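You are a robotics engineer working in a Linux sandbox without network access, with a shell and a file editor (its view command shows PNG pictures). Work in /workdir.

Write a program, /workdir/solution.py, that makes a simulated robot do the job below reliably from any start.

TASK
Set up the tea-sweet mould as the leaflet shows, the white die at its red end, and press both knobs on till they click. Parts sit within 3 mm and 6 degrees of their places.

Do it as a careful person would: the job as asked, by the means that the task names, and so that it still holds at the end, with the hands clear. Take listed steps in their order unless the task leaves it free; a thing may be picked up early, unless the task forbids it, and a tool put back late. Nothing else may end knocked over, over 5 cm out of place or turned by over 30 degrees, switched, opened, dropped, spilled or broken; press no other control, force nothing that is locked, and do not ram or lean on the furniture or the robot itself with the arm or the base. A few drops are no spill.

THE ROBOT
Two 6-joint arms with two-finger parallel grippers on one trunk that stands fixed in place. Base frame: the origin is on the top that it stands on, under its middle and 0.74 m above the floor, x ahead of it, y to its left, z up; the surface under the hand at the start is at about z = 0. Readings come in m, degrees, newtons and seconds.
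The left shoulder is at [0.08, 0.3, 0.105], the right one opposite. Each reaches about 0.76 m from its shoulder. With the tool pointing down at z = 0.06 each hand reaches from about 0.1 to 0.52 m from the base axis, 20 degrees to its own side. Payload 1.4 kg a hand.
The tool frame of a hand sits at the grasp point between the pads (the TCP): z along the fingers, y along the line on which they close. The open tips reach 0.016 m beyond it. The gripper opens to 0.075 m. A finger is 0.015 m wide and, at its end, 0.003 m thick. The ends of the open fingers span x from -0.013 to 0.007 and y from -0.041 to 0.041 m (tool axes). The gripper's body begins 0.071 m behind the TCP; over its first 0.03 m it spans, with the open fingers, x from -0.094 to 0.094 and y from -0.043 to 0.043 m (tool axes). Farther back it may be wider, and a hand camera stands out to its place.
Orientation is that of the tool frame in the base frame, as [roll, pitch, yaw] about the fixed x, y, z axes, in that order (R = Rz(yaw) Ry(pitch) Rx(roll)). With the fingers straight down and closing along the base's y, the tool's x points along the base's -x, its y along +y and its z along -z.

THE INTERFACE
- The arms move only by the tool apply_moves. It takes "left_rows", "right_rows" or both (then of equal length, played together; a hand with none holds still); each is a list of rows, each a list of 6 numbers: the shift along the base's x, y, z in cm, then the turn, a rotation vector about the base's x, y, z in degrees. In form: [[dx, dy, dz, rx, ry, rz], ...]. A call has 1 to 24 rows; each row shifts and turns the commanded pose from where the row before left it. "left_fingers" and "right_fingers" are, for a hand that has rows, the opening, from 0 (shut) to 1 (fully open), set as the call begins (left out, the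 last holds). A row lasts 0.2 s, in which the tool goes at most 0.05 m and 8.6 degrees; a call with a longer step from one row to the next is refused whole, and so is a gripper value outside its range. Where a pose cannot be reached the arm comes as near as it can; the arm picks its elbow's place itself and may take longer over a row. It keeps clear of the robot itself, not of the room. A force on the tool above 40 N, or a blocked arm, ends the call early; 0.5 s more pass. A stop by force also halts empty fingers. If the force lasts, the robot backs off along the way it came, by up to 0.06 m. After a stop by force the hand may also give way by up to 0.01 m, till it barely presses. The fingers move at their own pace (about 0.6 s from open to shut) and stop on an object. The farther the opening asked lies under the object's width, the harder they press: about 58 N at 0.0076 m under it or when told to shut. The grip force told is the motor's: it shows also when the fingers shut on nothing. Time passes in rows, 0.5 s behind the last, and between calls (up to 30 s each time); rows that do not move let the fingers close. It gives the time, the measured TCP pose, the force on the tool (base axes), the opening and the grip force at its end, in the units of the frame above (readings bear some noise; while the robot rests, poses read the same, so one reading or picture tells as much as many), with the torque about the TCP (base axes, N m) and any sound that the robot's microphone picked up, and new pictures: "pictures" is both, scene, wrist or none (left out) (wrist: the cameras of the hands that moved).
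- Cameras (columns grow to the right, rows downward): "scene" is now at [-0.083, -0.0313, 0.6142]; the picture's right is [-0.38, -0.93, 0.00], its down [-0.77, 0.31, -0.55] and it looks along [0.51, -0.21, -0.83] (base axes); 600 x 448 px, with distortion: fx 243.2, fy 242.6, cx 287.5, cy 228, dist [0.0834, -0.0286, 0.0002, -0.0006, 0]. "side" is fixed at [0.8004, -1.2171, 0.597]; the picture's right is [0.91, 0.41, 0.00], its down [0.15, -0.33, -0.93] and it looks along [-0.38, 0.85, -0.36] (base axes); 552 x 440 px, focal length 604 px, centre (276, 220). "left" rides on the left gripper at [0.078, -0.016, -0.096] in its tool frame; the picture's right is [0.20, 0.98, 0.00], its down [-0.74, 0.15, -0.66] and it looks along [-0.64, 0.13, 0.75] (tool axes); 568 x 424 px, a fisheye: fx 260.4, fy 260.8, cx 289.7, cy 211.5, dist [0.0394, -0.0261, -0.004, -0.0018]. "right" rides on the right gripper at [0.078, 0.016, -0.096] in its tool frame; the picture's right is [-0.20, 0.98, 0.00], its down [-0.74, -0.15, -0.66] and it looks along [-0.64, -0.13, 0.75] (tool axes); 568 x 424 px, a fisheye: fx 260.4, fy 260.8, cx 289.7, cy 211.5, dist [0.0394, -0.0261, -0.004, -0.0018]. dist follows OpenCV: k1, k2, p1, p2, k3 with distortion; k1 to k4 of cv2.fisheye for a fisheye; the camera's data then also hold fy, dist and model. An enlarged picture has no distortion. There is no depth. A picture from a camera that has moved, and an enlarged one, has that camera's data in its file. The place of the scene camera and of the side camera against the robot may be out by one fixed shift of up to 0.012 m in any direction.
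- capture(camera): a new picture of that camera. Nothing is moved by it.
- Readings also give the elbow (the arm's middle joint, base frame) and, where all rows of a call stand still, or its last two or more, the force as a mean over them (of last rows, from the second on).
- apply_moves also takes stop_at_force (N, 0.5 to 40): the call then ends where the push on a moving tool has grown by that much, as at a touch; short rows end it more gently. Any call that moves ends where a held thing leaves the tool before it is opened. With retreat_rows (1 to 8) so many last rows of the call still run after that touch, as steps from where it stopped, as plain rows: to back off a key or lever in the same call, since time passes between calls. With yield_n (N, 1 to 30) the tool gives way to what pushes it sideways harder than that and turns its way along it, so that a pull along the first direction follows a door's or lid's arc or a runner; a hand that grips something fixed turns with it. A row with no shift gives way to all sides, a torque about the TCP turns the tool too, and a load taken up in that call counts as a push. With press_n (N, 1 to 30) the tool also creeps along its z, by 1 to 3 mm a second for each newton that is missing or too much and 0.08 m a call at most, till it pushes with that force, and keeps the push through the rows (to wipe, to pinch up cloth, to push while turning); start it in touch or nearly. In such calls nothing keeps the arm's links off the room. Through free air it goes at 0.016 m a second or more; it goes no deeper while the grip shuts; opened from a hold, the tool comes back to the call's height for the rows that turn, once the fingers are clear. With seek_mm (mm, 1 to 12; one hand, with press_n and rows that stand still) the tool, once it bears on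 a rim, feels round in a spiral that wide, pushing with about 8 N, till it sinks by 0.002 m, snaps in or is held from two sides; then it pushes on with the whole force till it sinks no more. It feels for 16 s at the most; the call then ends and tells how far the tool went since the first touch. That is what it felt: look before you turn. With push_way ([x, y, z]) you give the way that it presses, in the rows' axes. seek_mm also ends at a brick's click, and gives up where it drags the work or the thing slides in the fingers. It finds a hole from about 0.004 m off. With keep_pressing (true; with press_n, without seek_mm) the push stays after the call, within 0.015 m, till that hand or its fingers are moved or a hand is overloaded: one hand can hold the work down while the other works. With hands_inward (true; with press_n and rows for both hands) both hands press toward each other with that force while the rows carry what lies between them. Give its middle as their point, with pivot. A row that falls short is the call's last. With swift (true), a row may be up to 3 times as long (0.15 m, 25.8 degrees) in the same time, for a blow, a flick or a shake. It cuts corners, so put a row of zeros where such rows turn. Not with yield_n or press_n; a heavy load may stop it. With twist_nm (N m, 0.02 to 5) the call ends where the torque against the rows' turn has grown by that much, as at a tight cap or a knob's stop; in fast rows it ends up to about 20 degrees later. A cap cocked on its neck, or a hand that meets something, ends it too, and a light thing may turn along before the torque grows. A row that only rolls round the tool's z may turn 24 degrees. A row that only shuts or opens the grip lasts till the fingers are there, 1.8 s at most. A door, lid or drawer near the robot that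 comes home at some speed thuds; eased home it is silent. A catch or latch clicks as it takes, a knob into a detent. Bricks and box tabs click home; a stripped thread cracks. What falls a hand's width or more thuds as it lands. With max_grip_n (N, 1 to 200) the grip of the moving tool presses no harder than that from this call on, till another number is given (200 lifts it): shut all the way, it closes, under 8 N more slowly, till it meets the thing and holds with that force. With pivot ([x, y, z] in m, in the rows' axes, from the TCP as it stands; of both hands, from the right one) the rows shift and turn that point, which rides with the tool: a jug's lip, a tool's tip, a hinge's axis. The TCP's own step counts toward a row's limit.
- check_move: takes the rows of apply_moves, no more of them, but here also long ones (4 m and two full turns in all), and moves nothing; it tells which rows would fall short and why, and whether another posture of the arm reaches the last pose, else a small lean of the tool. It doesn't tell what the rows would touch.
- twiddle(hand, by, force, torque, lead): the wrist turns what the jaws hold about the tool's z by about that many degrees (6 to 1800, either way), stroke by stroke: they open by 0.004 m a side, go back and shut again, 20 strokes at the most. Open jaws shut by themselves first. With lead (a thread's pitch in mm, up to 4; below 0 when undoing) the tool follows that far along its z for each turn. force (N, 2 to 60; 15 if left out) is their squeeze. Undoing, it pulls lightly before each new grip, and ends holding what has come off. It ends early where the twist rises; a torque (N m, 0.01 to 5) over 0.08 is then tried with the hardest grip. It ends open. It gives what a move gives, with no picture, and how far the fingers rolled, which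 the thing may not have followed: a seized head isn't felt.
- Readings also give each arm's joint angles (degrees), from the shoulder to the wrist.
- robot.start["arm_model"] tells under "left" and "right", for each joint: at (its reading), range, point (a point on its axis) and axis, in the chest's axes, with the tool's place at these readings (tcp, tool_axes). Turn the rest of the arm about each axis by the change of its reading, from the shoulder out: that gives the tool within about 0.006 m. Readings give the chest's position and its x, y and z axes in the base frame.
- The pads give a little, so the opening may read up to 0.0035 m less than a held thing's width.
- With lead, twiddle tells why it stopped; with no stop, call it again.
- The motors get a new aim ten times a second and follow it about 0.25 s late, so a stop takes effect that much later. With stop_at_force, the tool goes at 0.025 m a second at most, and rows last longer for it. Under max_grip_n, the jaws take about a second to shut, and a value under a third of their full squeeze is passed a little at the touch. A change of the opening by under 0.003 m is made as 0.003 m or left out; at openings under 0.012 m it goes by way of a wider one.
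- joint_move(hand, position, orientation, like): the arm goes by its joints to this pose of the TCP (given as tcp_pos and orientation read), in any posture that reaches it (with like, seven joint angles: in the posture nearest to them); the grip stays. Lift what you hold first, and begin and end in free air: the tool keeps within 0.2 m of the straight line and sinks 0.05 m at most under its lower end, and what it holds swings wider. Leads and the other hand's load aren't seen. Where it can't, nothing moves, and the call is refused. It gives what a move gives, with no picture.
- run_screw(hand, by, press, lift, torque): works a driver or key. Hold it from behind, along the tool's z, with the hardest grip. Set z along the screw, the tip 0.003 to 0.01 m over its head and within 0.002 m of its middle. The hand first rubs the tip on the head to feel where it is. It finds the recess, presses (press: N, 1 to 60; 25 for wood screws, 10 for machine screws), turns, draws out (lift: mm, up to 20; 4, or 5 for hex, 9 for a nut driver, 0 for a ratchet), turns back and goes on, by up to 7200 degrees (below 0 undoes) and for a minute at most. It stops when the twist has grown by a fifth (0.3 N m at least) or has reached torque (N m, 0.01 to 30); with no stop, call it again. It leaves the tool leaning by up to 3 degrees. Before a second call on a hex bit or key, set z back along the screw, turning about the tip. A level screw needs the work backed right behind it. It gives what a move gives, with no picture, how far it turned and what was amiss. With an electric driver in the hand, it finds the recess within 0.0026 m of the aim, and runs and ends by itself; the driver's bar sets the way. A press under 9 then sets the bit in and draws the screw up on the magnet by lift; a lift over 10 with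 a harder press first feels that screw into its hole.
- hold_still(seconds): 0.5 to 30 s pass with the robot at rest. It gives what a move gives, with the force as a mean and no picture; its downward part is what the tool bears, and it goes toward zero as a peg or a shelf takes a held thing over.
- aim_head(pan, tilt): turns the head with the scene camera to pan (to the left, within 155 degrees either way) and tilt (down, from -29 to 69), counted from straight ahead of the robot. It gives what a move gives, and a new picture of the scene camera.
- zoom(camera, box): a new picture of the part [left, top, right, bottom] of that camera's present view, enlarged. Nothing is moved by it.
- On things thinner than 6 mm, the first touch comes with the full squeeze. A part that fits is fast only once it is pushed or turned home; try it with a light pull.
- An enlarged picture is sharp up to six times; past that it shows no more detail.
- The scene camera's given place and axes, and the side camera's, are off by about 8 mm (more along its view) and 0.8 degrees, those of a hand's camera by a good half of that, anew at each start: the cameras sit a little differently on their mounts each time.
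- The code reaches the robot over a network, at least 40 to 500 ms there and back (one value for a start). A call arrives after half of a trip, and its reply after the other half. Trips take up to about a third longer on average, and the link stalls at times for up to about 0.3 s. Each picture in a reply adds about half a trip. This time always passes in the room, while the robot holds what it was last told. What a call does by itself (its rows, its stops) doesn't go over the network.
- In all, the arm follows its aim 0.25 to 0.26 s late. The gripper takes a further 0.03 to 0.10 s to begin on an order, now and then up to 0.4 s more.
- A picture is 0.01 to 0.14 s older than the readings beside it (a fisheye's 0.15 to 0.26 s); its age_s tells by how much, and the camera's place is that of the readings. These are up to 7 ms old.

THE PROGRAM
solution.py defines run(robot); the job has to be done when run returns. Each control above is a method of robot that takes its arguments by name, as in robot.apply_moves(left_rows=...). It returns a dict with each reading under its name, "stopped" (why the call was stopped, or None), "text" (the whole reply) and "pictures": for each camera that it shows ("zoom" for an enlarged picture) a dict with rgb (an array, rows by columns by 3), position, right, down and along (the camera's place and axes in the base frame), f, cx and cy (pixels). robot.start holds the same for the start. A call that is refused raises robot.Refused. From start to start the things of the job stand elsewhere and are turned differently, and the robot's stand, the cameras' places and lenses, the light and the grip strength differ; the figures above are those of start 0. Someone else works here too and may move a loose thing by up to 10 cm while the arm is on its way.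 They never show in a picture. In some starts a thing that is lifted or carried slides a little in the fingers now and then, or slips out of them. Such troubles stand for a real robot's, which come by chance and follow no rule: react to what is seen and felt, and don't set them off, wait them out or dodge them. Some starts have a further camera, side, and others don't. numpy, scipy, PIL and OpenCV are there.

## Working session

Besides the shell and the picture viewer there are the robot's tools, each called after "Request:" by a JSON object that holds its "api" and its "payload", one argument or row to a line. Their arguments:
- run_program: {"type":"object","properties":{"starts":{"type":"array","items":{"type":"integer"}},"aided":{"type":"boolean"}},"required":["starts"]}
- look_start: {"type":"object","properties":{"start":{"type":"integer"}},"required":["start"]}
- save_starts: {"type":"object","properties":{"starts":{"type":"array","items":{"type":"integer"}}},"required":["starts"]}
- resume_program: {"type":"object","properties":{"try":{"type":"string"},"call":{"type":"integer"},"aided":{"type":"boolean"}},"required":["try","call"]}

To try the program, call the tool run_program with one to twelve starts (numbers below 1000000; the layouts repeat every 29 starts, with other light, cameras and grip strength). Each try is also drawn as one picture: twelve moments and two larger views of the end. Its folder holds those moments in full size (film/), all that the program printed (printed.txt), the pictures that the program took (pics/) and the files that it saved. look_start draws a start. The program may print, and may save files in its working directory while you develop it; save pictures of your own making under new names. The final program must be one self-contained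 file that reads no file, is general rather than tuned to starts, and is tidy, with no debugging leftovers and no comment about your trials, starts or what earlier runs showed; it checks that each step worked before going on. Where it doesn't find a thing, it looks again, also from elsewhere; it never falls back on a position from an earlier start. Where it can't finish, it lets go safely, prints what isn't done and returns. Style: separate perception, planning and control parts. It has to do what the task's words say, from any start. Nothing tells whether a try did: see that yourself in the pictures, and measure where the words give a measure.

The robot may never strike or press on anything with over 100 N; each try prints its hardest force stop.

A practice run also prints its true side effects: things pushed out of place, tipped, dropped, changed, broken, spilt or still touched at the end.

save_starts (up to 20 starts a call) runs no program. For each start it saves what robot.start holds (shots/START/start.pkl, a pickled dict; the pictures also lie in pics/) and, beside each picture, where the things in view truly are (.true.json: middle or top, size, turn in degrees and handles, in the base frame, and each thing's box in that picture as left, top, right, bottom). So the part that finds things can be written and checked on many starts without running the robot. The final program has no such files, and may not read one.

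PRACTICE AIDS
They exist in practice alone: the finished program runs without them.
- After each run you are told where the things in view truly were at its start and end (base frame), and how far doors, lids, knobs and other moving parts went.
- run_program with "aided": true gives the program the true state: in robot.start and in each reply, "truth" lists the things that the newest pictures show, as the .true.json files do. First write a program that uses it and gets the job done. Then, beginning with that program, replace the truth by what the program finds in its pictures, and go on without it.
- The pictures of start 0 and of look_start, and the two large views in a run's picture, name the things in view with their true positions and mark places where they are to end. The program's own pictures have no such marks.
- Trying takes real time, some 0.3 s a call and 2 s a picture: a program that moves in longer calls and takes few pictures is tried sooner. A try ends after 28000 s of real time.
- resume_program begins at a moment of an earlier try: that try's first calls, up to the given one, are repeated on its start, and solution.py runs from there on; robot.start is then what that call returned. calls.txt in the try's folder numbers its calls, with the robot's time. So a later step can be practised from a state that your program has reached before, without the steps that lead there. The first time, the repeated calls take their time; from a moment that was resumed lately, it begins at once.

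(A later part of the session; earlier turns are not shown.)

```bash
cd /workdir; cat src/e_eyes.py
```

```text
@dataclass
class Sighting:
    """A fitted shape as a camera saw it, for the calibration."""
    q: np.ndarray
    T: np.ndarray
    weights: np.ndarray

    @classmethod
    def of(cls, q, view, fit, shift_noise, turn_noise):
        axes = np.kron(np.eye(2), fit.T[:3, :3])
        spread = np.linalg.inv(axes.T @ fit.information @ axes + np.eye(6)) + np.diag(spreads(shift_noise, turn_noise) ** 2)
        return cls(q, inv(view.T) @ fit.T, np.linalg.cholesky(np.linalg.inv(spread)).T)

    def miss(self, T):
        return self.weights @ untwist(inv(self.T) @ T)


def spreads(mm, degrees):
    return np.r_[np.ones(3) * mm * MM, np.ones(3) * degrees * DEG]


MOUNT_SPREAD = spreads((3, 3, 5), 0.45)
SCENE_SPREAD = spreads((9, 9, 12), 0.8)
JOINT_SPREAD = np.radians((1.2, 1.2, 2, 4, 2, 3))
FAR_REACHES = (10, 7, 5, 3, 2, 1.2, 0.8, 0.8)


def calibrate(model, moulds, fingers, guess, guess_spread):
    """Sets the model's joint offsets and mount error so that they explain the sightings. Gives the mould's pose."""

    def adopt(x):
        model.offsets, model.mount_error = x[:6] * JOINT_SPREAD, twist(x[6:12] * MOUNT_SPREAD)
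        along, across, yaw = x[12:] * guess_spread
        return guess @ flat_pose(along, across, 0, yaw)

    def misses(x):
        mould = adopt(x)
        tool = inv(model.given_mount @ model.mount_error)
        return np.concatenate([x] + [seen.miss(inv(model.camera(seen.q)) @ mould) for seen in moulds]
                              + [seen.miss(tool) for seen in fingers])

    start = least_squares(misses, np.zeros(15), xtol=1e-4).x
    return adopt(least_squares(misses, start, loss="soft_l1", f_scale=2, xtol=1e-4).x)


@dataclass
class Find:
    score: float
    T: np.ndarray


def floor_under(kind, view, T):
    """The height of what a part stands on: the table, or else a tray."""
    if isinstance(kind, Plank):
        return 0.0
    beside = view.project(apply(T, kind.probes(apply(inv(T), view.eye))[1]))
    shown = view.shows(beside)
    return 0.0 if view.lookup(view.share("table"), beside[shown]).sum() > 0.35 * shown.sum() else TRAY_FLOOR


def refine(kind, views, T):
    """Fits a part that rests near T, and rates the result."""
    eye, height = views[0].eye, floor_under(kind, views[0], T) + kind.depth(T)
    T = pose(T[:3, :3], eye + (T[:3, 3] - eye) * (height - eye[2]) / (T[2, 3] - eye[2]))
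    reaches = FAR_REACHES if isinstance(kind, Plank) else (6, 4, 3, 2, 1.2, 0.8)
    fit = fit_pose(kind, views, T, spreads((20, 20, 0.5), (0.3, 0.3, 12)), reaches=reaches)
    colour = max(colour_match(kind, view, fit.T)[0] for view in views)
    return Find(np.sqrt(colour * fit.matched / max(fit.shown, 50)), fit.T)


def distinct(finds, kind):
    """The best of each group of finds that lie in one place, best first."""
    kept = []
    for find in sorted(finds, key=lambda find: -find.score):
        if all(kind.solid.distance(apply(inv(other.T) @ find.T, kind.skin * 0.6)).min() > 0 for other in kept):
            kept.append(find)
    return kept


def fit_plank(plank, views, guess, spread, axes=None, starts=None):
    """Fits the mould or the board. Their holes repeat, so a poor fit is tried again one hole further."""
    def best(starts):
        fits = [fit_pose(plank, views, start, spread, guess, axes, FAR_REACHES) for start in starts]
        return max(fits, key=lambda fit: fit.matched - 0.3 * fit.shown)

    fit = best(starts or [guess])
    return fit if fit.good(60, 0.85) else best([fit.T @ flat_pose(x * MM, 0) for x in (0, -42, -21, 21, 42)])


def fit_leaflet(view, T):
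    return levelled(fit_pose(LEAFLET, [view], T, spreads((40, 40, 3), (0.5, 0.5, 8)), reaches=(30, 25, 20, 14, 10, 7, 5)).T)


class Eyes:
    """Takes the pictures and keeps the world up to date."""

    GOOD = 0.6

    def __init__(self, robot, world):
        self.robot, self.world = robot, world
        self.tints = {}
        self.scene_error = np.eye(4)
        self.table = self.bare = None

    # ----- pictures -----

    def picture(self, camera, T=None, bodies=()):
        picture = self.robot.capture(camera=camera)["pictures"][camera]
        view = View(picture, camera_pose(picture) @ self.scene_error if T is None else T)
        view.hide(bodies)
        self.tints[camera] = view.balance(self.tints.get(camera))
        return view

    def enlarged(self, camera, view, points):
        pixels = view.project(points)
        middle, half = (pixels.max(0) + pixels.min(0)) / 2, np.maximum(np.ptp(pixels, axis=0) / 2, 45)
        middle = np.clip(middle, 45, view.size - 45)
        box = np.r_[np.maximum(middle - half, 0), np.minimum(middle + half, view.size)]
        zoom = View(self.robot.zoom(camera=camera, box=[int(side) for side in box])["pictures"]["zoom"], view.T)
        zoom.table = view.table
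        return zoom

    @staticmethod
    def hand_bodies(arm, sides=(-1, 1)):
        return [apply(arm.tool, body) for body in Hand(arm.opening).bodies(sides)]

    def hand_view(self, arm):
        return self.picture(arm.hand, arm.model.camera(arm.q), self.hand_bodies(arm))

    def in_front(self, view, T, but=()):
        """The bodies of the known things that may hide something at T."""
        bodies = [body for part in self.world.parts if part not in but for body in part.bodies()
                  if part.kind is not BOARD and gap(part.T, view.T) < gap(T, view.T)]
        return bodies + [apply(self.world.leaflet, LEAFLET.solid.vertices)]

    # ----- the head's camera -----

    def find_table(self, view):
        """Outlines the table, and notes where it is bare."""
        grid = np.stack(np.meshgrid(np.arange(-0.1, 1.0, 0.005), np.arange(-0.9, 0.9, 0.005), 0.0), -1)[:, :, 0]
        pixels = view.project(grid)
        bare = ((view.lookup(view.share("table"), pixels) > 0.4) & view.shows(pixels)).astype(np.uint8)
        _, labels, stats, _ = cv2.connectedComponentsWithStats(cv2.morphologyEx(bare, cv2.MORPH_OPEN, np.ones((7, 7))))
        self.table = ConvexHull(grid[labels == stats[1:, 4].argmax() + 1][:, :2]).equations
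        self.bare = grid[cv2.distanceTransform(cv2.morphologyEx(bare, cv2.MORPH_CLOSE, np.ones((2, 2))), cv2.DIST_L2, 3) > 8]

    def on_table(self, points):
        return (points[:, :2] @ self.table[:, :2].T + self.table[:, 2]).max(1) < 15 * MM

    def find_fixtures(self):
        """Finds the mould and the leaflet in the head's picture."""
        view = self.picture("scene")
        self.find_table(view)
        moulds, leaflets = (search(kind, view, self.on_table, 0.0) for kind in (MOULD, LEAFLET))
        if not moulds or not leaflets:
            return False
        T = moulds[0][1]
        band = np.array([(x, y, MOULD_TOP) for x in range(150, 220, 4) for y in (-20, 0, 20)]) * MM
        reds = [view.lookup(view.share("red"), view.project(apply(T, band * (end, 1, 1)))).sum() for end in (-1, 1)]
        T = T @ flat_pose(0, 0, 0, np.pi * np.argmax(reds))
        mould = fit_plank(MOULD, [view], T, spreads((30, 30, 8), (1, 1, 5)))
        self.world.move_mould(mould.T)
        self.world.leaflet = fit_leaflet(view, leaflets[0][1])
        dbg("fixtures", [view], [(MOULD, mould.T), (LEAFLET, self.world.leaflet)], mould.matched, mould.shown, reds) #DBG
        return max(reds) > 2 and mould.good(100, 0.4)

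    def register_scene(self):
        """Corrects the head camera's place, so that it sees the mould where the hand's camera did."""
        view = self.picture("scene")
        mould = self.world.mould
        zoom = self.enlarged("scene", view, apply(mould, MOULD.solid.vertices * 1.25))
        starts = turned_guesses(MOULD, view, mould, 3) + [mould]
        fit = fit_plank(MOULD, [zoom], mould, SCENE_SPREAD, view.T, starts)
        dbg("register", [zoom], [(MOULD, fit.T)], fit.matched, fit.shown, untwist(inv(view.T) @ mould @ inv(fit.T) @ view.T) * S6) #DBG
        if fit.good(150, 0.7):
            self.scene_error = self.scene_error @ inv(view.T) @ mould @ inv(fit.T) @ view.T

    def survey(self):
        """Looks over the table from the head for the loose parts whose places are unknown."""
        wide = self.picture("scene")
        self.find_table(wide)
        self.world.leaflet = fit_leaflet(wide, self.world.leaflet)
        corners = np.array(list(itertools.product((-0.2, 0.2), (-0.2, 0.2), (0.0, 0.04))))
        tiles = [self.enlarged("scene", wide, corners + (x, y, 0)) for x in (0.26, 0.6) for y in (-0.45, -0.12, 0.2)]
        for kind in (BOARD, STICK, KNOB, *DIES):
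            missing = [part for part in self.world.loose(kind) if part.T is None]
            if missing:
                finds = self.finds(kind, [wide] if kind is BOARD else tiles, self.on_table)
                dbg("survey " + kind.name, [], [], [(round(f.score, 2), *(f.T[:3, 3] * 1000).round().tolist(), round(f.T[2, 2])) for f in finds[:4]]) #DBG
                for part, find in zip(missing, finds):
                    part.T = find.T if find.score > self.GOOD else None
        dbg("survey", tiles, [(p.kind, p.T) for p in self.world.parts if p.T is not None] + [(LEAFLET, self.world.leaflet)]) #DBG

    def finds(self, kind, views, allowed, bodies=(), but=()):
        """Parts of this kind in these pictures, other than the known ones."""
        known = [body for part in self.world.parts if part not in but and part.kind.colour == kind.colour
                 for body in part.bodies()]
        finds = []
        for view in views:
            view.hide([*bodies, *known, apply(self.world.leaflet, LEAFLET.solid.vertices)])
            hits = search(kind, view, allowed, 0.0 if kind is BOARD else TRAY_FLOOR / 2, kind.rests)
            finds += [refine(kind, [view], T) for _, T in hits[:6]]
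        for find in finds:
            find.score -= 0.06 * (find.T[2, 2] < 0.5)
        return distinct(finds, kind)

    # ----- the hands' cameras -----

    def sight_mould(self, arm, moulds, fingers):
        """Adds what this hand's camera now shows of the mould and of the fingers to the calibration's lists."""
        view = self.hand_view(arm)
        view.hide(self.hand_bodies(arm) + [body for part in self.world.parts if part.seat is not None for body in part.bodies()])
        guess, spread = self.world.mould, spreads((20, 20, 15), 5)
        fit = fit_plank(MOULD, [view], guess, spread, view.T)
        if not fit.good(100, 0.85):
            fit = fit_plank(MOULD, [view], guess, spread, view.T, turned_guesses(MOULD, view, guess, 11, 6))
        dbg("calibration", [view], [(MOULD, fit.T)], fit.matched, fit.shown, untwist(inv(guess) @ fit.T) * S6) #DBG
        if fit.good(100, 0.78):
            moulds.append(Sighting.of(arm.q, view, fit, 1.0, 0.2))
        view.hide([])
        fit = fit_pose(Hand(arm.opening), [view], arm.tool, MOUNT_SPREAD, axes=view.T, reaches=FAR_REACHES[1:])
        if fit.good(60, 0.7):
            fingers.append(Sighting.of(arm.q, view, fit, 0.4, 0.3))

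    def look_at(self, arm, part):
        """Measures a loose part, and its neighbours, from the hand. Tells whether it is there."""
        view, hand = self.hand_view(arm), self.hand_bodies(arm)
        place = part.T[:3, 3]
        for other in self.world.loose():
            if other is part or other.T is not None and np.linalg.norm(other.T[:3, 3] - place) < 0.16:
                self.track(view, hand, other, other is part)
        if part.T is None:
            return False
        zoom = self.enlarged(arm.hand, view, apply(part.T, part.kind.solid.vertices * 1.3))
        for each in (view, zoom):
            each.hide(hand + self.in_front(view, part.T, [part]))
        start = part.T
        find = max((refine(part.kind, [view, zoom], T) for T in self.attitudes(part, zoom)), key=lambda find: find.score)
        part.T = self.at_rest(part.kind, find.T) if find.score > 0.4 else None
        dbg("look " + part.kind.name, [view, zoom], [(part.kind, find.T)], find.score, find.T[:3, 3] * 1000, (find.T[:3, 3] - place) * 1000, round(find.T[2, 2], 2)) #DBG
        return part.T is not None

    @staticmethod
    def attitudes(part, view):
        """The part's pose, and the likeliest other ways in which it may rest there."""
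        def near(points):
            return np.linalg.norm(points[:, :2] - part.T[:2, 3], axis=1) < 20 * MM

        floor = part.T[2, 3] - part.kind.depth(part.T)
        others = [rest for rest in part.kind.rests if abs(rest[2, 2] - part.T[2, 2]) > 0.5]
        return [part.T] + [T for _, T in search(part.kind, view, near, floor, others)[:1]]

    @staticmethod
    def at_rest(kind, T):
        rest = min(kind.rests, key=lambda rest: abs(rest[2, 2] - T[2, 2]))
        return flat_pose(*T[:3, 3], yaw_of(T)) @ pose(rest)

    def track(self, view, hand, part, needed):
        """Follows a loose part in this view, also if it has been moved."""
        view.hide(hand + self.in_front(view, part.T, [part]))
        if not needed and view.shows(view.project(apply(part.T, part.kind.skin))).mean() < 0.9:
            return
        last, find = part.T, refine(part.kind, [view], part.T)
        if find.score < 0.75:
            finds = self.finds(part.kind, [view], lambda points: np.linalg.norm(points[:, :2] - last[:2, 3], axis=1) < 0.15,
                               hand, [part])
            find = max([find] + finds, key=lambda find: find.score - 0.5 * gap(find.T, last))
            dbg("track " + part.kind.name, [], [], find.score, gap(find.T, last) * 1000) #DBG
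        if find.score > self.GOOD - 0.1:
            part.T = self.at_rest(part.kind, find.T)
        elif needed:
            part.T = None

    def inspect(self, arm, kind, hold, mould, spread):
        """Measures the held part and the mould in the same pictures. Gives the two fits."""
        view, hand = self.hand_view(arm), self.hand_bodies(arm)
        held = arm.tool @ inv(hold)
        around = np.array(list(itertools.product((-0.03, 0.03), (-0.03, 0.03), (-0.035, 0.02))))
        views = [view, self.enlarged(arm.hand, view, held[:3, 3] + around)]
        camera_side = arm.model.given_mount[1, 3]
        for each in views:
            each.hide(self.hand_bodies(arm, [np.sign(camera_side)] if abs(camera_side) > kind.width / 2 else []))
        grip = fit_pose(kind, views, held, spreads((4, 0.6, 4), (0.6, 3, 0.6)), axes=arm.tool, reaches=FAR_REACHES[1:])
        parts = [body for part in self.world.parts if part.seat is not None for body in part.bodies()]
        for each in views:
            each.hide(hand + parts + [apply(grip.T, kind.solid.vertices)])
        base = fit_pose(MOULD, views, mould, spread, axes=pose(p=held[:3, 3]), reaches=FAR_REACHES[2:])
        dbg("inspect " + kind.name, views, [(MOULD, base.T), (kind, grip.T)], (grip.matched, grip.shown), untwist(inv(arm.tool) @ grip.T @ hold) * S6, (base.matched, base.shown), untwist(inv(mould) @ base.T) * S6, unhide=True) #DBG
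        return grip, base

    def check(self, arm, part, T):
        """Measures a part that should lie at T in the mould's frame. Gives its pose there, or None."""
        view, hand = self.hand_view(arm), self.hand_bodies(arm)
        views = [view, self.enlarged(arm.hand, view, apply(self.world.mould @ T, part.kind.solid.vertices * 1.6))]
        others = [body for other in self.world.parts if other.seat is not None for body in other.bodies()]
        for each in views:
            each.hide(hand + others + [apply(self.world.mould @ T, part.kind.solid.vertices)])
        base = fit_pose(MOULD, views, self.world.mould, spreads(5, 1.5), axes=arm.tool, reaches=FAR_REACHES[1:])
        for each in views:
            each.hide(hand + self.in_front(view, base.T @ T, [part]))
        fit = fit_pose(part.kind, views, base.T @ T, spreads(3, 3), reaches=FAR_REACHES[1:])
        dbg("check " + part.kind.name, views, [(MOULD, base.T), (part.kind, fit.T)], (fit.matched, fit.shown), (base.matched, base.shown), untwist(inv(base.T @ T) @ fit.T) * S6, colour_match(part.kind, views[1], fit.T), unhide=True) #DBG
        if base.good(60):
            self.world.move_mould(base.T)
        return inv(base.T) @ fit.T if fit.good(40, 0.4) else None
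```

```bash
cd /workdir; cat src/f_planner.py src/g_arm.py
```

```text
# =====================================================================================================
# Planning
# =====================================================================================================

TRAVEL_HEIGHT = 0.105       # of the lowest point of the hand and its load
MAST = Cylinder(42, 700, (0, 0, 350))
ARM_FOOT = Cylinder(52, 150, (0, 0, 75))


def hand_attitude(heading, tilt=0.0, lean=0.0):
    """The hand points down and its camera looks towards `heading`; `tilt` lifts the fingers that way."""
    return rot(UP * heading) @ rot(X * lean) @ rot(Y * (np.pi - tilt))


def holds(kind):
    """The ways to hold a part: a cost, and the tool's pose in the part's frame."""
    if kind is STICK:
        tip_height, places, tilts = 9.5, (19, 27, -32, -45), (0, 10, 20, 30, 38, 45, -15)
    elif kind is BOARD:
        tip_height, places, tilts = 5, (0,), (0, 10, 20, -10)
    else:
        tip_height, places, tilts = 5.5 if kind is KNOB else 15, (0,), (0, 10, 20, 30, 38, 45, -12, -25, -35, -45)
    for place, tilt in itertools.product(places, tilts):
        R = hand_attitude(0.0, tilt * DEG)
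        height = tip_height * MM - kind.depth(np.eye(3)) - (Hand.TIP @ R[2]).min()
        yield (tilt / 25) ** 2 + (place / 40) ** 2, pose(R, (place * MM - 10 * MM * R[0, 2], 0, height))


def wide_opening(kind):
    return min(kind.width + 22 * MM, MAX_OPENING)


def loose_opening(kind):
    return kind.width + 5 * MM


@dataclass
class Transfer:
    cost: float
    arm: object
    hold: np.ndarray        # the tool's pose in the part's frame
    pick: np.ndarray        # the tool's pose at the part
    spot: np.ndarray        # where the part is set down for another grip; None if it goes to its seat


class Planner:
    def __init__(self, world, arms):
        self.world, self.arms = world, arms

    # ----- clearance and reach -----

    def obstacles(self, but=None):
        """Solids with their poses and the room that their uncertain places call for."""
        world = self.world
        found = [(solid, world.mould, 0.0) for solid in MOULD.solids]
        found += [(part.kind.solid, part.T, 2 * MM * (part.seat is None)) for part in world.parts
                  if part.T is not None and part is not but]
        found += [(LEAFLET.solid, world.leaflet, 8 * MM), (MAST, np.eye(4), 12 * MM)]
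        return found + [(ARM_FOOT, pose(p=arm.model.kinematics.foot), 12 * MM) for arm in self.arms]

    @staticmethod
    def clearance(points, obstacles):
        low, high = points.min(0) - 0.05, points.max(0) + 0.05
        least = 0.05
        for solid, T, room in obstacles:
            corners = apply(T, solid.vertices)
            if (corners.max(0) > low).all() and (corners.min(0) < high).all():
                least = min(least, solid.distance(apply(inv(T), points)).min() - room)
        return least

    @staticmethod
    def strain(model, T):
        """Grows as the joints near their limits, and is infinite where the pose cannot be reached."""
        q = model.joints(T)
        slack = model.kinematics.slack(q)
        return np.exp(-slack / (12 * DEG)).sum() * 2 + (q[5] / (150 * DEG)) ** 2 if slack.min() > 2.5 * DEG else np.inf

    def best_pose(self, arm, options, opening, but, rise=0.02, nearby=0.0):
        """The best of these tool poses, which the hand comes down to, and its cost."""
        skin, obstacles = Hand(opening).skin(), self.obstacles(but)
        costs = [max(self.strain(arm.model, shifted(T, UP * z)) for z in (0, rise))
                 + nearby * np.linalg.norm(rotvec(inv(arm.tool) @ T)) for T in options]
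        best = (np.inf, None)
        for i in np.argsort(costs):
            if costs[i] >= best[0]:
                break
            points = apply(options[i], skin)
            if points[:, 2].min() < 3 * MM or points[-len(Hand.BODY_SKIN):, 2].min() < 12 * MM:
                continue
            room = self.clearance(np.vstack([points + UP * z for z in (0, 0.015, 0.035, 0.06)]), obstacles)
            cost = costs[i] + np.exp(-room / (5 * MM)) * 3
            if room > 1.5 * MM and cost < best[0]:
                best = (cost, options[i])
        return best

    # ----- grips -----

    def placing(self, arm, kind, hold, goal, entry):
        """The cost and the tool pose for bringing a held part to `goal`."""
        options = [goal @ turn @ hold for turn in kind.turns]
        return self.best_pose(arm, options, loose_opening(kind), None, entry + 0.02)

    def picking(self, arm, part, hold, nearby=0.0):
        options = [part.T @ turn @ hold for turn in part.kind.turns]
        return self.best_pose(arm, options, wide_opening(part.kind), part, nearby=nearby)

    def transfer(self, part, step, spots, last=None):
        """The best way to bring a part to its seat: in one go, or by way of one of the bare `spots`."""
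        kind, goal, start = part.kind, self.world.mould @ step.seat, part.T
        picks = [(arm, hold, cost, *self.picking(arm, part, hold, 1.5 * (last is not None and arm is last.arm)))
                 for arm in self.arms for cost, hold in holds(kind)]
        picks = [Transfer(cost + more - 0.6 * (last is not None and arm is last.arm and np.allclose(hold, last.hold)),
                          arm, hold, T, None) for arm, hold, cost, more, T in picks if T is not None]
        part.T = None
        plans = [Transfer(pick.cost + self.placing(pick.arm, kind, pick.hold, goal, step.entry)[0],
                          pick.arm, pick.hold, pick.pick, None) for pick in picks]
        if picks and min(plan.cost for plan in plans) > 5:
            first = min(picks, key=lambda pick: pick.cost)
            cost, spot = self.stopover(first.arm, kind, first.hold, spots, step)
            if spot is not None and gap(spot, start) > 0.05 or start[2, 2] < 0.5:
                plans.append(Transfer(first.cost + cost + 2, first.arm, first.hold, first.pick, spot))
        part.T = start
        best = min(plans, key=lambda plan: plan.cost, default=None)
        return best if best and np.isfinite(best.cost) else None

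    def stopover(self, arm, kind, hold, spots, step):
        """A bare place where this arm can set the part down, and from where it is best brought to its seat."""
        upright = next(holds(kind))[1]
        goal = self.world.mould @ step.seat
        taker = min(self.arms, key=lambda each: min(cost + self.placing(each, kind, other, goal, step.entry)[0]
                                                    for cost, other in holds(kind)))
        feet = np.array([each.model.kinematics.foot for each in (arm, taker)])
        awkward = (abs(np.linalg.norm(spots[:, None] - feet, axis=2) - 0.33) ** 2).sum(1)
        obstacles, best, tried = self.obstacles(), (np.inf, None), []
        for spot in spots[np.argsort(awkward)]:
            if len(tried) == 8:
                break
            if any(np.linalg.norm(spot - other) < 0.03 for other in tried):
                continue
            radial = np.arctan2(*(spot - feet[1])[1::-1])
            T = flat_pose(*spot[:2], kind.depth(np.eye(3)), radial)
            if self.clearance(apply(T, kind.skin), obstacles) > 0.03:
                tried.append(spot)
                cost = self.placing(arm, kind, hold, T, 0.0)[0] + self.placing(taker, kind, upright, T, 0.0)[0]
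                best = min(best, (cost, T), key=lambda option: option[0])
        return best

    # ----- ways -----

    def route(self, arm, goal, load=np.zeros((0, 3))):
        """Joint angles that lead up, over and down to the joint angles `goal`. `load` are points in the tool frame."""
        model, skin, obstacles = arm.model, np.vstack([Hand(arm.opening).skin(), load]), self.obstacles()

        def rise(q, height):
            T = model.tool(q)
            lift = height - apply(T, skin)[:, 2].min()
            return [q] + [model.nearest_joints(shifted(T, UP * z)) for z in np.linspace(0, lift, max(int(lift / 0.015) + 2, 1))[1:]]

        def drawn_in(q):
            return np.r_[q[0], 5 * DEG, 100 * DEG, 68 * DEG, np.pi / 2, q[5]]

        best = (-np.inf, None)
        for height, draw_in in itertools.product((TRAVEL_HEIGHT, TRAVEL_HEIGHT + 0.04), ((), (0,), (1,), (0, 1))):
            up, down = rise(arm.q, height), rise(goal, height)[::-1]
            over = between([up[-1], *(drawn_in((up[-1], down[0])[end]) for end in draw_in), down[0]], 6 * DEG)
            rooms = [self.clearance(apply(model.tool(q), skin), obstacles) for q in over]
            spare = min(rooms) - min(rooms[0], rooms[-1], 15 * MM)
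            if spare > best[0]:
                best = (spare, up + over + down)
            if spare > -MM:
                break
        return best[1]

    def viewpoints(self, arm):
        """Joint angles from which the hand's camera sees the mould, the best first, then ever more different ones."""
        model, mould, skin, obstacles = arm.model, self.world.mould, Hand(MAX_OPENING).skin(), self.obstacles()
        marks = apply(mould, line((-190, 0, MOULD_TOP), (190, 0, MOULD_TOP), 20)[0])
        options = []
        for along, turn, (tilt, lean, z) in itertools.product(np.arange(-0.24, 0.2, 0.06), (-75, -40, 0, 40, 75), (
                (0, 0, 0.14), (10, 10, 0.17), (10, -10, 0.15), (25, 0, 0.16), (-12, 0, 0.14))):
            place = apply(mould, (along, 0, z))
            radial = np.arctan2(*(place - model.kinematics.foot)[1::-1])
            T = pose(rot(UP * radial) @ rot(-Y * tilt * DEG) @ hand_attitude(turn * DEG, 0, lean * DEG), place)
            x, y, depth = apply(inv(T @ model.given_mount), marks).T
            seen = ((np.hypot(x, y) < 1.3 * depth) & (-0.75 * depth < y) & (y < 0.1 * depth) & (depth < 0.3)).sum()
            if seen >= 11 and self.strain(model, T) < 3 and self.clearance(apply(T, skin), obstacles) > 0.035:
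                options.append((seen, model.joints(T)))
        chosen = [max(options, key=lambda option: option[0] - abs(option[1][5]))[1]] if options else []
        while 0 < len(chosen) < min(len(options), 10):
            chosen.append(max(options, key=lambda option: min(
                np.linalg.norm((option[1] - q) * (1.5, 1, 1, 1, 2, 0.6)) for q in chosen))[1])
        return chosen

    @staticmethod
    def parking(arm):
        foot = arm.model.kinematics.foot
        side = np.sign(foot[1])
        return arm.model.joints(pose(hand_attitude(side * 70 * DEG), foot + (0.09, side * 0.25, 0.15)))


def between(postures, step):
    """The postures, with more between them so that no joint moves farther than `step` at a time."""
    path = [postures[0]]
    for a, b in zip(postures, postures[1:]):
        path += list(np.linspace(a, b, int(np.ceil(abs(b - a).max() / step)) + 1)[1:])
    return path
# =====================================================================================================
# Control
# =====================================================================================================

class Mishap(Exception):
    """A step did not go as planned."""


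class Arm:
    """Moves one arm to true poses, and keeps its readings."""

    ROWS = 24
    SHAKE = np.radians((0.8, 1.1, -1.0, 0.8, 0.9, 0.9))

    def __init__(self, robot, hand):
        self.robot, self.hand = robot, hand
        self.model = ArmModel(robot.start, hand)
        self.take(robot.start)
        self.command = self.model.read_pose(robot.start)
        self.bias = np.zeros(6)

    def take(self, reply):
        self.reply = reply
        self.q = self.model.kinematics.inverse(self.model.read_pose(reply))
        self.opening = reply[self.hand + "_gripper_width"]

    @property
    def tool(self):
        return self.model.tool(self.q)

    def call(self, rows, **options):
        """Plays rows, and tells why they were stopped, if they were."""
        self.take(self.robot.apply_moves(**{self.hand + "_rows": [list(map(float, row)) for row in rows]}, **options))
        if self.reply["stopped"] or "press_n" in options:
            dbg("stopped", [], [], self.reply["stopped"], [l for l in self.reply["text"].splitlines() if not l.startswith(("left_", "right_", "chest", "head", "t:", "right j", "left j"))]) #DBG
            self.command = self.model.read_pose(self.reply)
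        return self.reply["stopped"]

    def play(self, postures, **options):
        """Commands one posture per row."""
        for i in range(0, len(postures), self.ROWS):
            rows = []
            for T in map(self.model.kinematics.forward, postures[i:i + self.ROWS]):
                rows.append(np.r_[(T[:3, 3] - self.command[:3, 3]) * 100, np.degrees(rotvec(T @ inv(self.command)))])
                self.command = T
            if self.call(rows, **options):
                return self.reply["stopped"]
        return None

    def follow(self, path, pace=0.028, **options):
        """Goes along a path of postures, at most `pace` metres a row."""
        path = np.array(between([self.model.kinematics.inverse(self.command), *(q + self.bias for q in path)], 3 * DEG))
        poses = [self.model.kinematics.forward(q) for q in path]
        lengths = [max(gap(a, b), np.linalg.norm(rotvec(inv(a) @ b)) * 0.25, 1e-9) for a, b in zip(poses, poses[1:])]
        run = np.r_[0, np.cumsum(lengths)]
        marks = np.linspace(0, run[-1], int(np.ceil(run[-1] / pace)) + 1)[1:]
        postures = list(np.stack([np.interp(marks, run, joint) for joint in path.T], -1))
        return self.play(postures + [path[-1]] * 2, **options)

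    def straight(self, T, **options):
        """Goes to a true tool pose in a straight line."""
        start = self.tool
        turn, shift = rotvec(T @ inv(start)), T[:3, 3] - start[:3, 3]
        shares = np.linspace(0, 1, int(np.linalg.norm(shift) / 0.01) + 2)[1:]
        return self.follow([self.model.nearest_joints(pose(rot(turn * s) @ start[:3, :3], start[:3, 3] + shift * s))
                            for s in shares], **options)

    def shaken(self, postures, first=1.0, last=0.2):
        """The postures with a fading shake, which frees the joints from their friction, and a rest at the end."""
        sizes = np.linspace(first, last, len(postures)) * (-1) ** np.arange(len(postures))
        return [q + self.bias + self.SHAKE * size for q, size in zip(postures, sizes)] + [postures[-1] + self.bias] * 2

    def settle(self, T, tolerance, tries=3):
        """Comes to rest within `tolerance` of a true tool pose in free air."""
        goal = self.model.joints(T)
        if gap(self.tool, T) > 6 * MM or abs(goal - self.q).max() > 2 * DEG:
            if self.straight(T, pace=0.01):
                return self.reply["stopped"]
        for _ in range(tries):
            if self.play(self.shaken([goal] * 18)):
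                return self.reply["stopped"]
            self.bias = np.clip(self.bias + 0.7 * (goal - self.q), -1.2 * DEG, 1.2 * DEG)
            dbg("settle", [], [], (self.tool[:3, 3] - T[:3, 3]) * 1000, np.degrees(self.q - goal)) #DBG
            if gap(self.tool, T) < tolerance:
                break
        return None

    def grip(self, opening):
        return self.call(np.zeros((4, 6)), **{self.hand + "_fingers": float(np.clip(opening / MAX_OPENING, 0, 1))})
```

```bash
cd /workdir; cat src/h_job.py dev/dbg.py dev/env.py dev/rp.py dev/u5.py lay.py mont.py
```

```text
class Job:
    HOVER = 0.065

    def __init__(self, robot):
        self.robot = robot
        self.steps = leaflet_steps()
        self.world = World(self.steps)
        self.arms = [Arm(robot, "right"), Arm(robot, "left")]
        self.eyes = Eyes(robot, self.world)
        self.planner = Planner(self.world, self.arms)
        self.active = None      # the arm that is out over the table

    # ----- getting about -----

    def travel(self, arm, q, load=np.zeros((0, 3))):
        if self.active not in (None, arm):
            self.park()
        self.active = arm
        if arm.follow(self.planner.route(arm, q, load)):
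            raise Mishap("the arm was stopped on its way")

    def park(self):
        if self.active:
            self.travel(self.active, self.planner.parking(self.active))
            self.active = None

    def prepare(self):
        for arm in self.arms:
            T = arm.model.tool(self.planner.parking(arm))
            arm.take(self.robot.joint_move(hand=arm.hand, position=T[:3, 3].tolist(), orientation=to_euler(T).tolist()))
            arm.command = T
        self.robot.aim_head(pan=-15, tilt=58)
        if not self.eyes.find_fixtures():
            raise Mishap("the mould and its leaflet are not in sight")
        self.calibrate(self.arms[0], (0.02, 0.02, 2 * DEG))
        self.park()
        self.eyes.register_scene()
        self.eyes.survey()
        mould = self.world.mould
        self.calibrate(self.arms[1], (0.006, 0.006, 0.8 * DEG))
        self.arms[1].model.stand = mould @ inv(self.world.mould)
        self.world.move_mould(mould)

    def calibrate(self, arm, mould_spread):
        guess, moulds, fingers = self.world.mould, [], []
        for q in self.planner.viewpoints(arm):
            self.travel(arm, q)
            self.eyes.sight_mould(arm, moulds, fingers)
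            if moulds:
                self.world.move_mould(calibrate(arm.model, moulds, fingers, guess, mould_spread))
            if len(moulds) == 6:
                break
        dbg("calibrated", [], [], len(moulds), len(fingers), np.degrees(arm.model.offsets), untwist(arm.model.mount_error) * S6, self.world.mould[:2, 3] * 1000, yaw_of(self.world.mould) / DEG) #DBG
        if len(moulds) < 3:
            raise Mishap(f"the {arm.hand} hand's camera does not find the mould")

    # ----- one part -----

    def pick(self, part, step):
        """Takes the part, and gives the plan that it was taken for."""
        plan = None
        for _ in range(5):
            last, plan = plan, self.planner.transfer(part, step, self.eyes.bare, plan)
            if plan is None:
                raise Mishap(f"no hand can take the {part.kind.name}")
            arm = plan.arm
            dbg("plan " + part.kind.name, [], [], arm.hand, round(plan.cost, 2), np.degrees(arm.model.joints(plan.pick)), "tilt", np.degrees(np.arcsin(plan.hold[0, 2])), plan.hold[:3, 3] * 1000, None if plan.spot is None else plan.spot[:3, 3]) #DBG
            if last and last.arm is arm and gap(last.pick, plan.pick) < 0.02 and np.linalg.norm(rotvec(inv(last.pick) @ plan.pick)) < 0.3:
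                break
            self.travel(arm, arm.model.nearest_joints(shifted(plan.pick, UP * self.HOVER)))
            if abs(arm.opening - wide_opening(part.kind)) > 3 * MM:
                arm.grip(wide_opening(part.kind))
            if not self.eyes.look_at(arm, part):
                raise Mishap(f"the {part.kind.name} is not where it was")
        else:
            raise Mishap(f"the {part.kind.name} does not stay in one place")
        if (arm.straight(shifted(plan.pick, UP * 0.05)) or arm.straight(shifted(plan.pick, UP * 2 * MM), pace=0.01, stop_at_force=20)
                or arm.settle(plan.pick, 2 * MM, 2)):
            raise Mishap(f"the hand met something on its way to the {part.kind.name}")
        arm.grip(0)
        dbg("grip", [], [], arm.opening * 1000, arm.reply[arm.hand + "_gripper_force"], (arm.tool[:3, 3] - plan.pick[:3, 3]) * 1000) #DBG
        if abs(arm.opening - part.kind.width + 1.5 * MM) > 3 * MM:
            raise Mishap(f"the fingers missed the {part.kind.name}")
        plan.hold = plan.hold @ inv(plan.pick) @ arm.tool
        plan.hold[1, 3] = 0
        part.T = None
        return plan

    def carry(self, arm, kind, hold, goal, entry, above):
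        """Brings the held part over `goal`, and gives the turn of it that the hand is set for."""
        T = self.planner.placing(arm, kind, hold, goal, entry)[1]
        if T is None:
            raise Mishap(f"the hand has no room to set the {kind.name} down")
        self.travel(arm, arm.model.nearest_joints(shifted(T, above)), apply(inv(hold), kind.skin))
        return inv(goal) @ T @ inv(hold)

    def let_go(self, arm, kind):
        arm.play(arm.shaken([arm.q - arm.bias] * 2, 0, 0))
        arm.grip(loose_opening(kind))
        arm.straight(shifted(arm.tool, UP * self.HOVER), pace=0.012)

    def set_down(self, arm, part, hold, spot):
        turn = self.carry(arm, part.kind, hold, spot, 0.0, UP * 0.02)
        T = spot @ turn @ hold
        arm.settle(shifted(T, UP * 5 * MM), 3 * MM, 1)
        arm.play(arm.shaken([arm.model.joints(shifted(T, UP * z * MM)) for z in np.linspace(5, -3, 12)], 0.6, 0.3))
        part.T = self.eyes.at_rest(part.kind, arm.tool @ inv(hold))
        dbg("set down", [], [], part.T[:3, 3] * 1000, arm.reply[arm.hand + "_contact_force"]) #DBG
        self.let_go(arm, part.kind)

    def insert(self, arm, part, hold, step):
        kind, mould = part.kind, self.world.mould
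        aside = mould[:3, 1] * -0.055 * (kind is BOARD)
        seat = step.seat @ self.carry(arm, kind, hold, mould @ step.seat, step.entry, UP * (step.entry + 0.018) + aside)
        spread = spreads(6, 1.5)
        for attempt in range(5):
            grip, base = self.eyes.inspect(arm, kind, hold, mould, spread)
            hold, mould, spread = inv(grip.T) @ arm.tool, base.T, spreads(1, 0.3)
            goal = mould @ seat @ hold
            miss = untwist(inv(mould @ seat) @ grip.T)
            dbg("aim", [], [], miss * S6) #DBG
            if attempt and np.linalg.norm(miss[:2]) < 0.6 * MM:
                break
            arm.settle(shifted(goal, mould[:3, 2] * (step.entry + 3.5 * MM)), 0.5 * MM, 2)
        self.world.move_mould(mould)
        heights = np.r_[np.linspace(step.entry + 3 * MM, step.entry - 4 * MM, 10), np.linspace(step.entry - 4 * MM, -3 * MM, 12)]
        arm.play(arm.shaken([arm.model.joints(shifted(goal, mould[:3, 2] * z)) for z in heights], 0.7, 0.7))
        dbg("pushed", [], [], untwist(inv(mould @ seat) @ arm.tool @ inv(hold)) * S6, arm.reply[arm.hand + "_contact_force"]) #DBG
        if (arm.tool[:3, 3] - goal[:3, 3]) @ mould[:3, 2] > 2.5 * MM and kind is not KNOB:
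            arm.call(np.zeros((10, 6)), press_n=10, seek_mm=4, push_way=[0, 0, -1])
            dbg("sought", [], [], untwist(inv(mould @ seat) @ arm.tool @ inv(hold)) * S6, arm.reply[arm.hand + "_contact_force"]) #DBG
        if kind is KNOB:
            arm.call(np.zeros((16, 6)), press_n=25, push_way=[0, 0, -1])
            dbg("pressed", [], [], untwist(inv(mould @ seat) @ arm.tool @ inv(hold)) * S6, arm.reply[arm.hand + "_contact_force"]) #DBG
        self.let_go(arm, kind)
        found = self.eyes.check(arm, part, seat)
        part.seat = seat
        self.world.move_mould(self.world.mould)

    def do(self, step):
        for _ in range(4):
            goal = self.world.mould @ step.seat
            part = min((part for part in self.world.loose(step.kind) if part.T is not None), key=lambda part: gap(part.T, goal))
            try:
                plan = self.pick(part, step)
            except Mishap as mishap:
                print(mishap)
                self.active.grip(wide_opening(step.kind))
                self.park()
                part.T = None
                self.eyes.survey()
                continue
            if plan.spot is None:
                return self.insert(plan.arm, part, plan.hold, step)
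            self.set_down(plan.arm, part, plan.hold, plan.spot)

    def run(self):
        self.prepare()
        for step in self.steps:
            self.do(step)
        self.park()


def run(robot):
    robot = dbg_wrap(robot) #DBG
    Job(robot).run()
"""Development hooks: log, overlays, record and replay."""
import sys,os,pickle,time,json,glob,numpy as np,cv2
np.set_printoptions(linewidth=220,suppress=True,precision=2,legacy='1.25')
S6=np.array([1e3]*3+[180/np.pi]*3)
STATE={'n':0,'t':0,'k':0,'out':'dbg','pe':None,'save':True}
class Rec:
    def __init__(s,robot):
        s._r=robot; s.Refused=robot.Refused; s.start=robot.start; s.f=open('log.pkl','wb'); s._put('start',{},robot.start)
    def _put(s,n,k,r):
        r=dict(r); r['pictures']={c:{a:b for a,b in P.items() if a!='rgb'} for c,P in r.get('pictures',{}).items()}
        pickle.dump((n,k,r),s.f); s.f.flush()
    def __getattr__(s,n):
        f=getattr(s._r,n)
        def g(**k):
            STATE['n']+=1
            try: r=f(**k)
            except s.Refused as e:
                s._put(n,k,{'refused':str(e)}); print('REFUSED',n,e); raise
            STATE['t']=r.get('t',STATE['t']); s._put(n,k,r); return r
        return g
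def read_log(run):
    f=open(f'/workdir/runs/{run}/log.pkl','rb'); L=[]; files=[p for p in sorted(glob.glob(f'/workdir/runs/{run}/pics/*.png'),key=lambda p:int(os.path.basename(p).split('_')[0])) if '/000_' not in p]
    while True:
        try: L.append(pickle.load(f))
        except EOFError: return L
        for c,P in L[-1][2]['pictures'].items(): P['file']=(files.pop(0) if files else None) if len(L)>1 else f'/workdir/runs/{run}/pics/000_{c}.png'
def with_rgb(run,i,r):
    r=dict(r); r['pictures']={c:dict(P,rgb=cv2.imread(P['file'])[...,::-1].copy()) for c,P in r.get('pictures',{}).items()}; return r
class End(BaseException): pass
class Replay:
    class Refused(Exception): pass
    def __init__(s,run): s.run=run; s.L=read_log(run); s.i=0; s.start=with_rgb(run,0,s.L[0][2]); STATE['n']=0; STATE['k']=0
    def __getattr__(s,n):
        def g(**k):
            j=s.i+1
            while j<len(s.L) and s.L[j][0]=='apply_moves' and n!='apply_moves': j+=1
            if j>=len(s.L): raise End()
            if n=='apply_moves' and s.L[j][0]!=n: return s.last
            if s.L[j][0]!=n: print('diverged',n,s.L[j][0]); raise End()
            s.i=STATE['n']=j; r=s.L[j][2]
            if 'refused' in r: raise s.Refused(r['refused'])
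            if 't' in r: s.last=r
            return with_rgb(s.run,j,r)
        return g
def dbg_wrap(robot): return robot if isinstance(robot,Replay) else Rec(robot)
def dbg(tag,views,items,*args,unhide=False):
    print(f"[{STATE['n']} {STATE['t']:.0f}s] {tag}:",*[round(a,2) if isinstance(a,float) else a for a in args],flush=True)
    if not views or not STATE['save']: return
    pe=sys._getframe(1).f_globals['project_edges']; ims=[]
    for v in views:
        im=np.clip(v.image-4,0,255); im=np.where((v.hidden>0)[...,None],im*.85+[18,0,18],im).astype(np.uint8); h=v.hidden
        if unhide: v.hidden=v.blind
        for shape,T in items:
            for q in pe(v,T,shape)[1]: cv2.circle(im,tuple((q*8).round().astype(int).tolist()),5,(0,255,255),-1,cv2.LINE_AA,3)
        v.hidden=h; ims.append(im)
    H=max(i.shape[0] for i in ims); ims=[np.pad(i,((0,H-i.shape[0]),(0,600-i.shape[1]),(0,0))) for i in ims]
    im=np.hstack(ims) if len(ims)<6 else np.vstack([np.hstack(ims[:3]),np.hstack(ims[3:6])])
    os.makedirs(STATE['out'],exist_ok=True); cv2.imwrite(f"{STATE['out']}/{STATE['n']:03d}_{tag.replace(' ','_')}.jpg",im[...,::-1],[1,92])
import sys,glob,pickle,time
sys.path.insert(0,'/workdir'); sys.path.insert(0,'/workdir/dev')
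from dbg import dbg,dbg_wrap,STATE,Replay,End,read_log,with_rgb
STATE["out"]="/workdir/v/dbg"
for _f in sorted(glob.glob('/workdir/src/*.py')): exec(compile(open(_f).read(),_f,'exec'))
from mont import mont
np.set_printoptions(linewidth=200,suppress=True,precision=2)
S6=np.array([1e3]*3+[180/np.pi]*3)
def load(run):
    L=pickle.load(open(f'/workdir/runs/{run}/log.pkl','rb')); out=[]; last=None
    for n,k,r in L:
        if 'right_tcp_pos' in r: last=r
        for c,P in r.get('pictures',{}).items(): out.append((k.get('camera',c),c=='zoom',P,last,n))
    return L,out
def overlay(v,items,sc=1.5,crop=None):
    im=np.clip(v.image-4,0,255); im=np.where((v.hidden>0)[...,None],im*.75+[30,0,30],im).astype(np.uint8); im=cv2.resize(im,None,fx=sc,fy=sc,interpolation=cv2.INTER_CUBIC)
    for shape,T in items:
        for q in project_edges(v,T,shape)[1]: cv2.circle(im,tuple((((q+.5)*sc-.5)*8).round().astype(int).tolist()),6,(0,255,255),-1,cv2.LINE_AA,3)
    if crop is not None: im=im[int(crop[1]*sc):int(crop[3]*sc),int(crop[0]*sc):int(crop[2]*sc)]
    return im
PAL={"table":(90,130,130),"white":(255,255,255),"black":(0,0,0),"blue":(0,0,255),"green":(0,220,0),"pink":(255,130,220),"yellow":(255,255,0),"rosewood":(130,0,40),"tray wood":(90,60,20),"mould wood":(230,120,30),"light wood":(230,200,130),"red":(255,0,0)}
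def classes(v): return sum(v.share(c)[...,None]*np.array(PAL[c]) for c in COLOURS).astype(np.uint8)
exec(open('/workdir/dev/env.py').read())
import shutil; shutil.rmtree('/workdir/v/dbg',ignore_errors=True)
try: run(Replay(sys.argv[1]))
except End: pass
exec(open('/workdir/dev/env.py').read())
from lay import things
class Fake:
    def __init__(s,st): s.start=st
def truth_job(s):
    st=pickle.load(open(f'shots/{s}/start.pkl','rb')); j=Job(Fake(st)); w=j.world
    for t in things(s):
        n=t['name']; T=flat_pose(*t['centre'],t['yaw']*DEG)
        if 'base' in n: w.mould=levelled(T)
        elif 'leaflet' in n: w.leaflet=levelled(T)@flat_pose(0,-.0965)
        elif 'tray' not in n:
            k=STICK if 'stick' in n else KNOB if 'knob' in n else BOARD if 'board' in n else DIES[DIE_ORDER.index(n.split()[0])]
            free=[p for p in w.loose(k) if p.T is None]
            if free: free[0].T=T@flat_pose(0,0,0,np.pi/2*(k is STICK))
    if w.leaflet is None: w.leaflet=w.mould@flat_pose(0,.22)
    return j
if __name__=='__main__':
  spots=np.array([(x,y,0) for x in np.arange(.1,.22,.01) for y in np.arange(-.2,.1,.01)]+[(x,y,0) for x in np.arange(.2,.4,.01) for y in np.arange(-.62,-.55,.01)])
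  for s in sys.argv[1:]:
    j=truth_job(s); t0=time.time(); out=[len(j.planner.viewpoints(a)) for a in j.arms]
    for step in j.steps:
        ps=[p for p in j.world.loose(step.kind) if p.T is not None]
        if not ps: out.append('?'); continue
        p=min(ps,key=lambda p:gap(p.T,j.world.mould@step.seat)); txt=''
        for _ in range(3):
            pl=j.planner.transfer(p,step,spots)
            if pl is None: txt+=f'NONE{p.T[:2,3]}'; break
            txt+=f"{pl.arm.hand[0]}{np.degrees(np.arcsin(pl.hold[0,2])):.0f}({pl.cost:.0f})"
            if pl.spot is None: break
            p.T=pl.spot; txt+='>'
        out.append(txt); p.seat=step.seat; j.world.move_mould(j.world.mould)
    print(s,*out,f'{time.time()-t0:.0f}s')
import json,glob,pickle,numpy as np,sys
def things(s):
    T={}
    for f in glob.glob(f'shots/{s}/pics/*.true.json'):
        for t in json.load(open(f))['things']:
            if t['centre'][2]>-0.05: T[(t['name'],tuple(t['centre']))]=t
    return [t for k,t in sorted(T.items())]
if __name__=='__main__':
  for s in sys.argv[1:]:
    st=pickle.load(open(f'shots/{s}/start.pkl','rb'))
    print('---',s,len(st['pictures']),st['head pan, tilt'],st['right_tcp_pos'][:2])
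    sh={'sweet mould base':'BASE','six-hole board':'board','rest stick':'st','wooden knob':'kn','tea-sweet mould leaflet':'leaf'}
    print('; '.join(f"{sh.get(t['name'],t['name'].replace(' flower die',''))} {t['centre'][0]:.2f},{t['centre'][1]:.2f}"+(f" {t['yaw']:.0f}" if 'die' not in t['name'] and 'knob' not in t['name'] else '')+(f" tilt{t['tilt']}" if t['tilt'] else '') for t in things(s) if 'tray' not in t['name']))
import sys
from PIL import Image, ImageDraw
def mont(files,out,cols=2,scale=1.0,labels=None):
    ims=[Image.open(f).convert('RGB') if isinstance(f,str) else Image.fromarray(f) for f in files]
    ims=[i.resize((int(i.width*scale),int(i.height*scale)),Image.LANCZOS) for i in ims]
    w=max(i.width for i in ims);h=max(i.height for i in ims)
    rows=(len(ims)+cols-1)//cols
    M=Image.new('RGB',(w*cols,h*rows))
    for k,i in enumerate(ims):
        M.paste(i,((k%cols)*w,(k//cols)*h))
        lab=labels[k] if labels else (files[k][-28:] if isinstance(files[k],str) else str(k))
        ImageDraw.Draw(M).text(((k%cols)*w+2,(k//cols)*h+2),lab,fill=(255,255,0))
    M.save(out)
if __name__=='__main__':
    mont(sys.argv[4:],sys.argv[1],int(sys.argv[2]),float(sys.argv[3]))
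```

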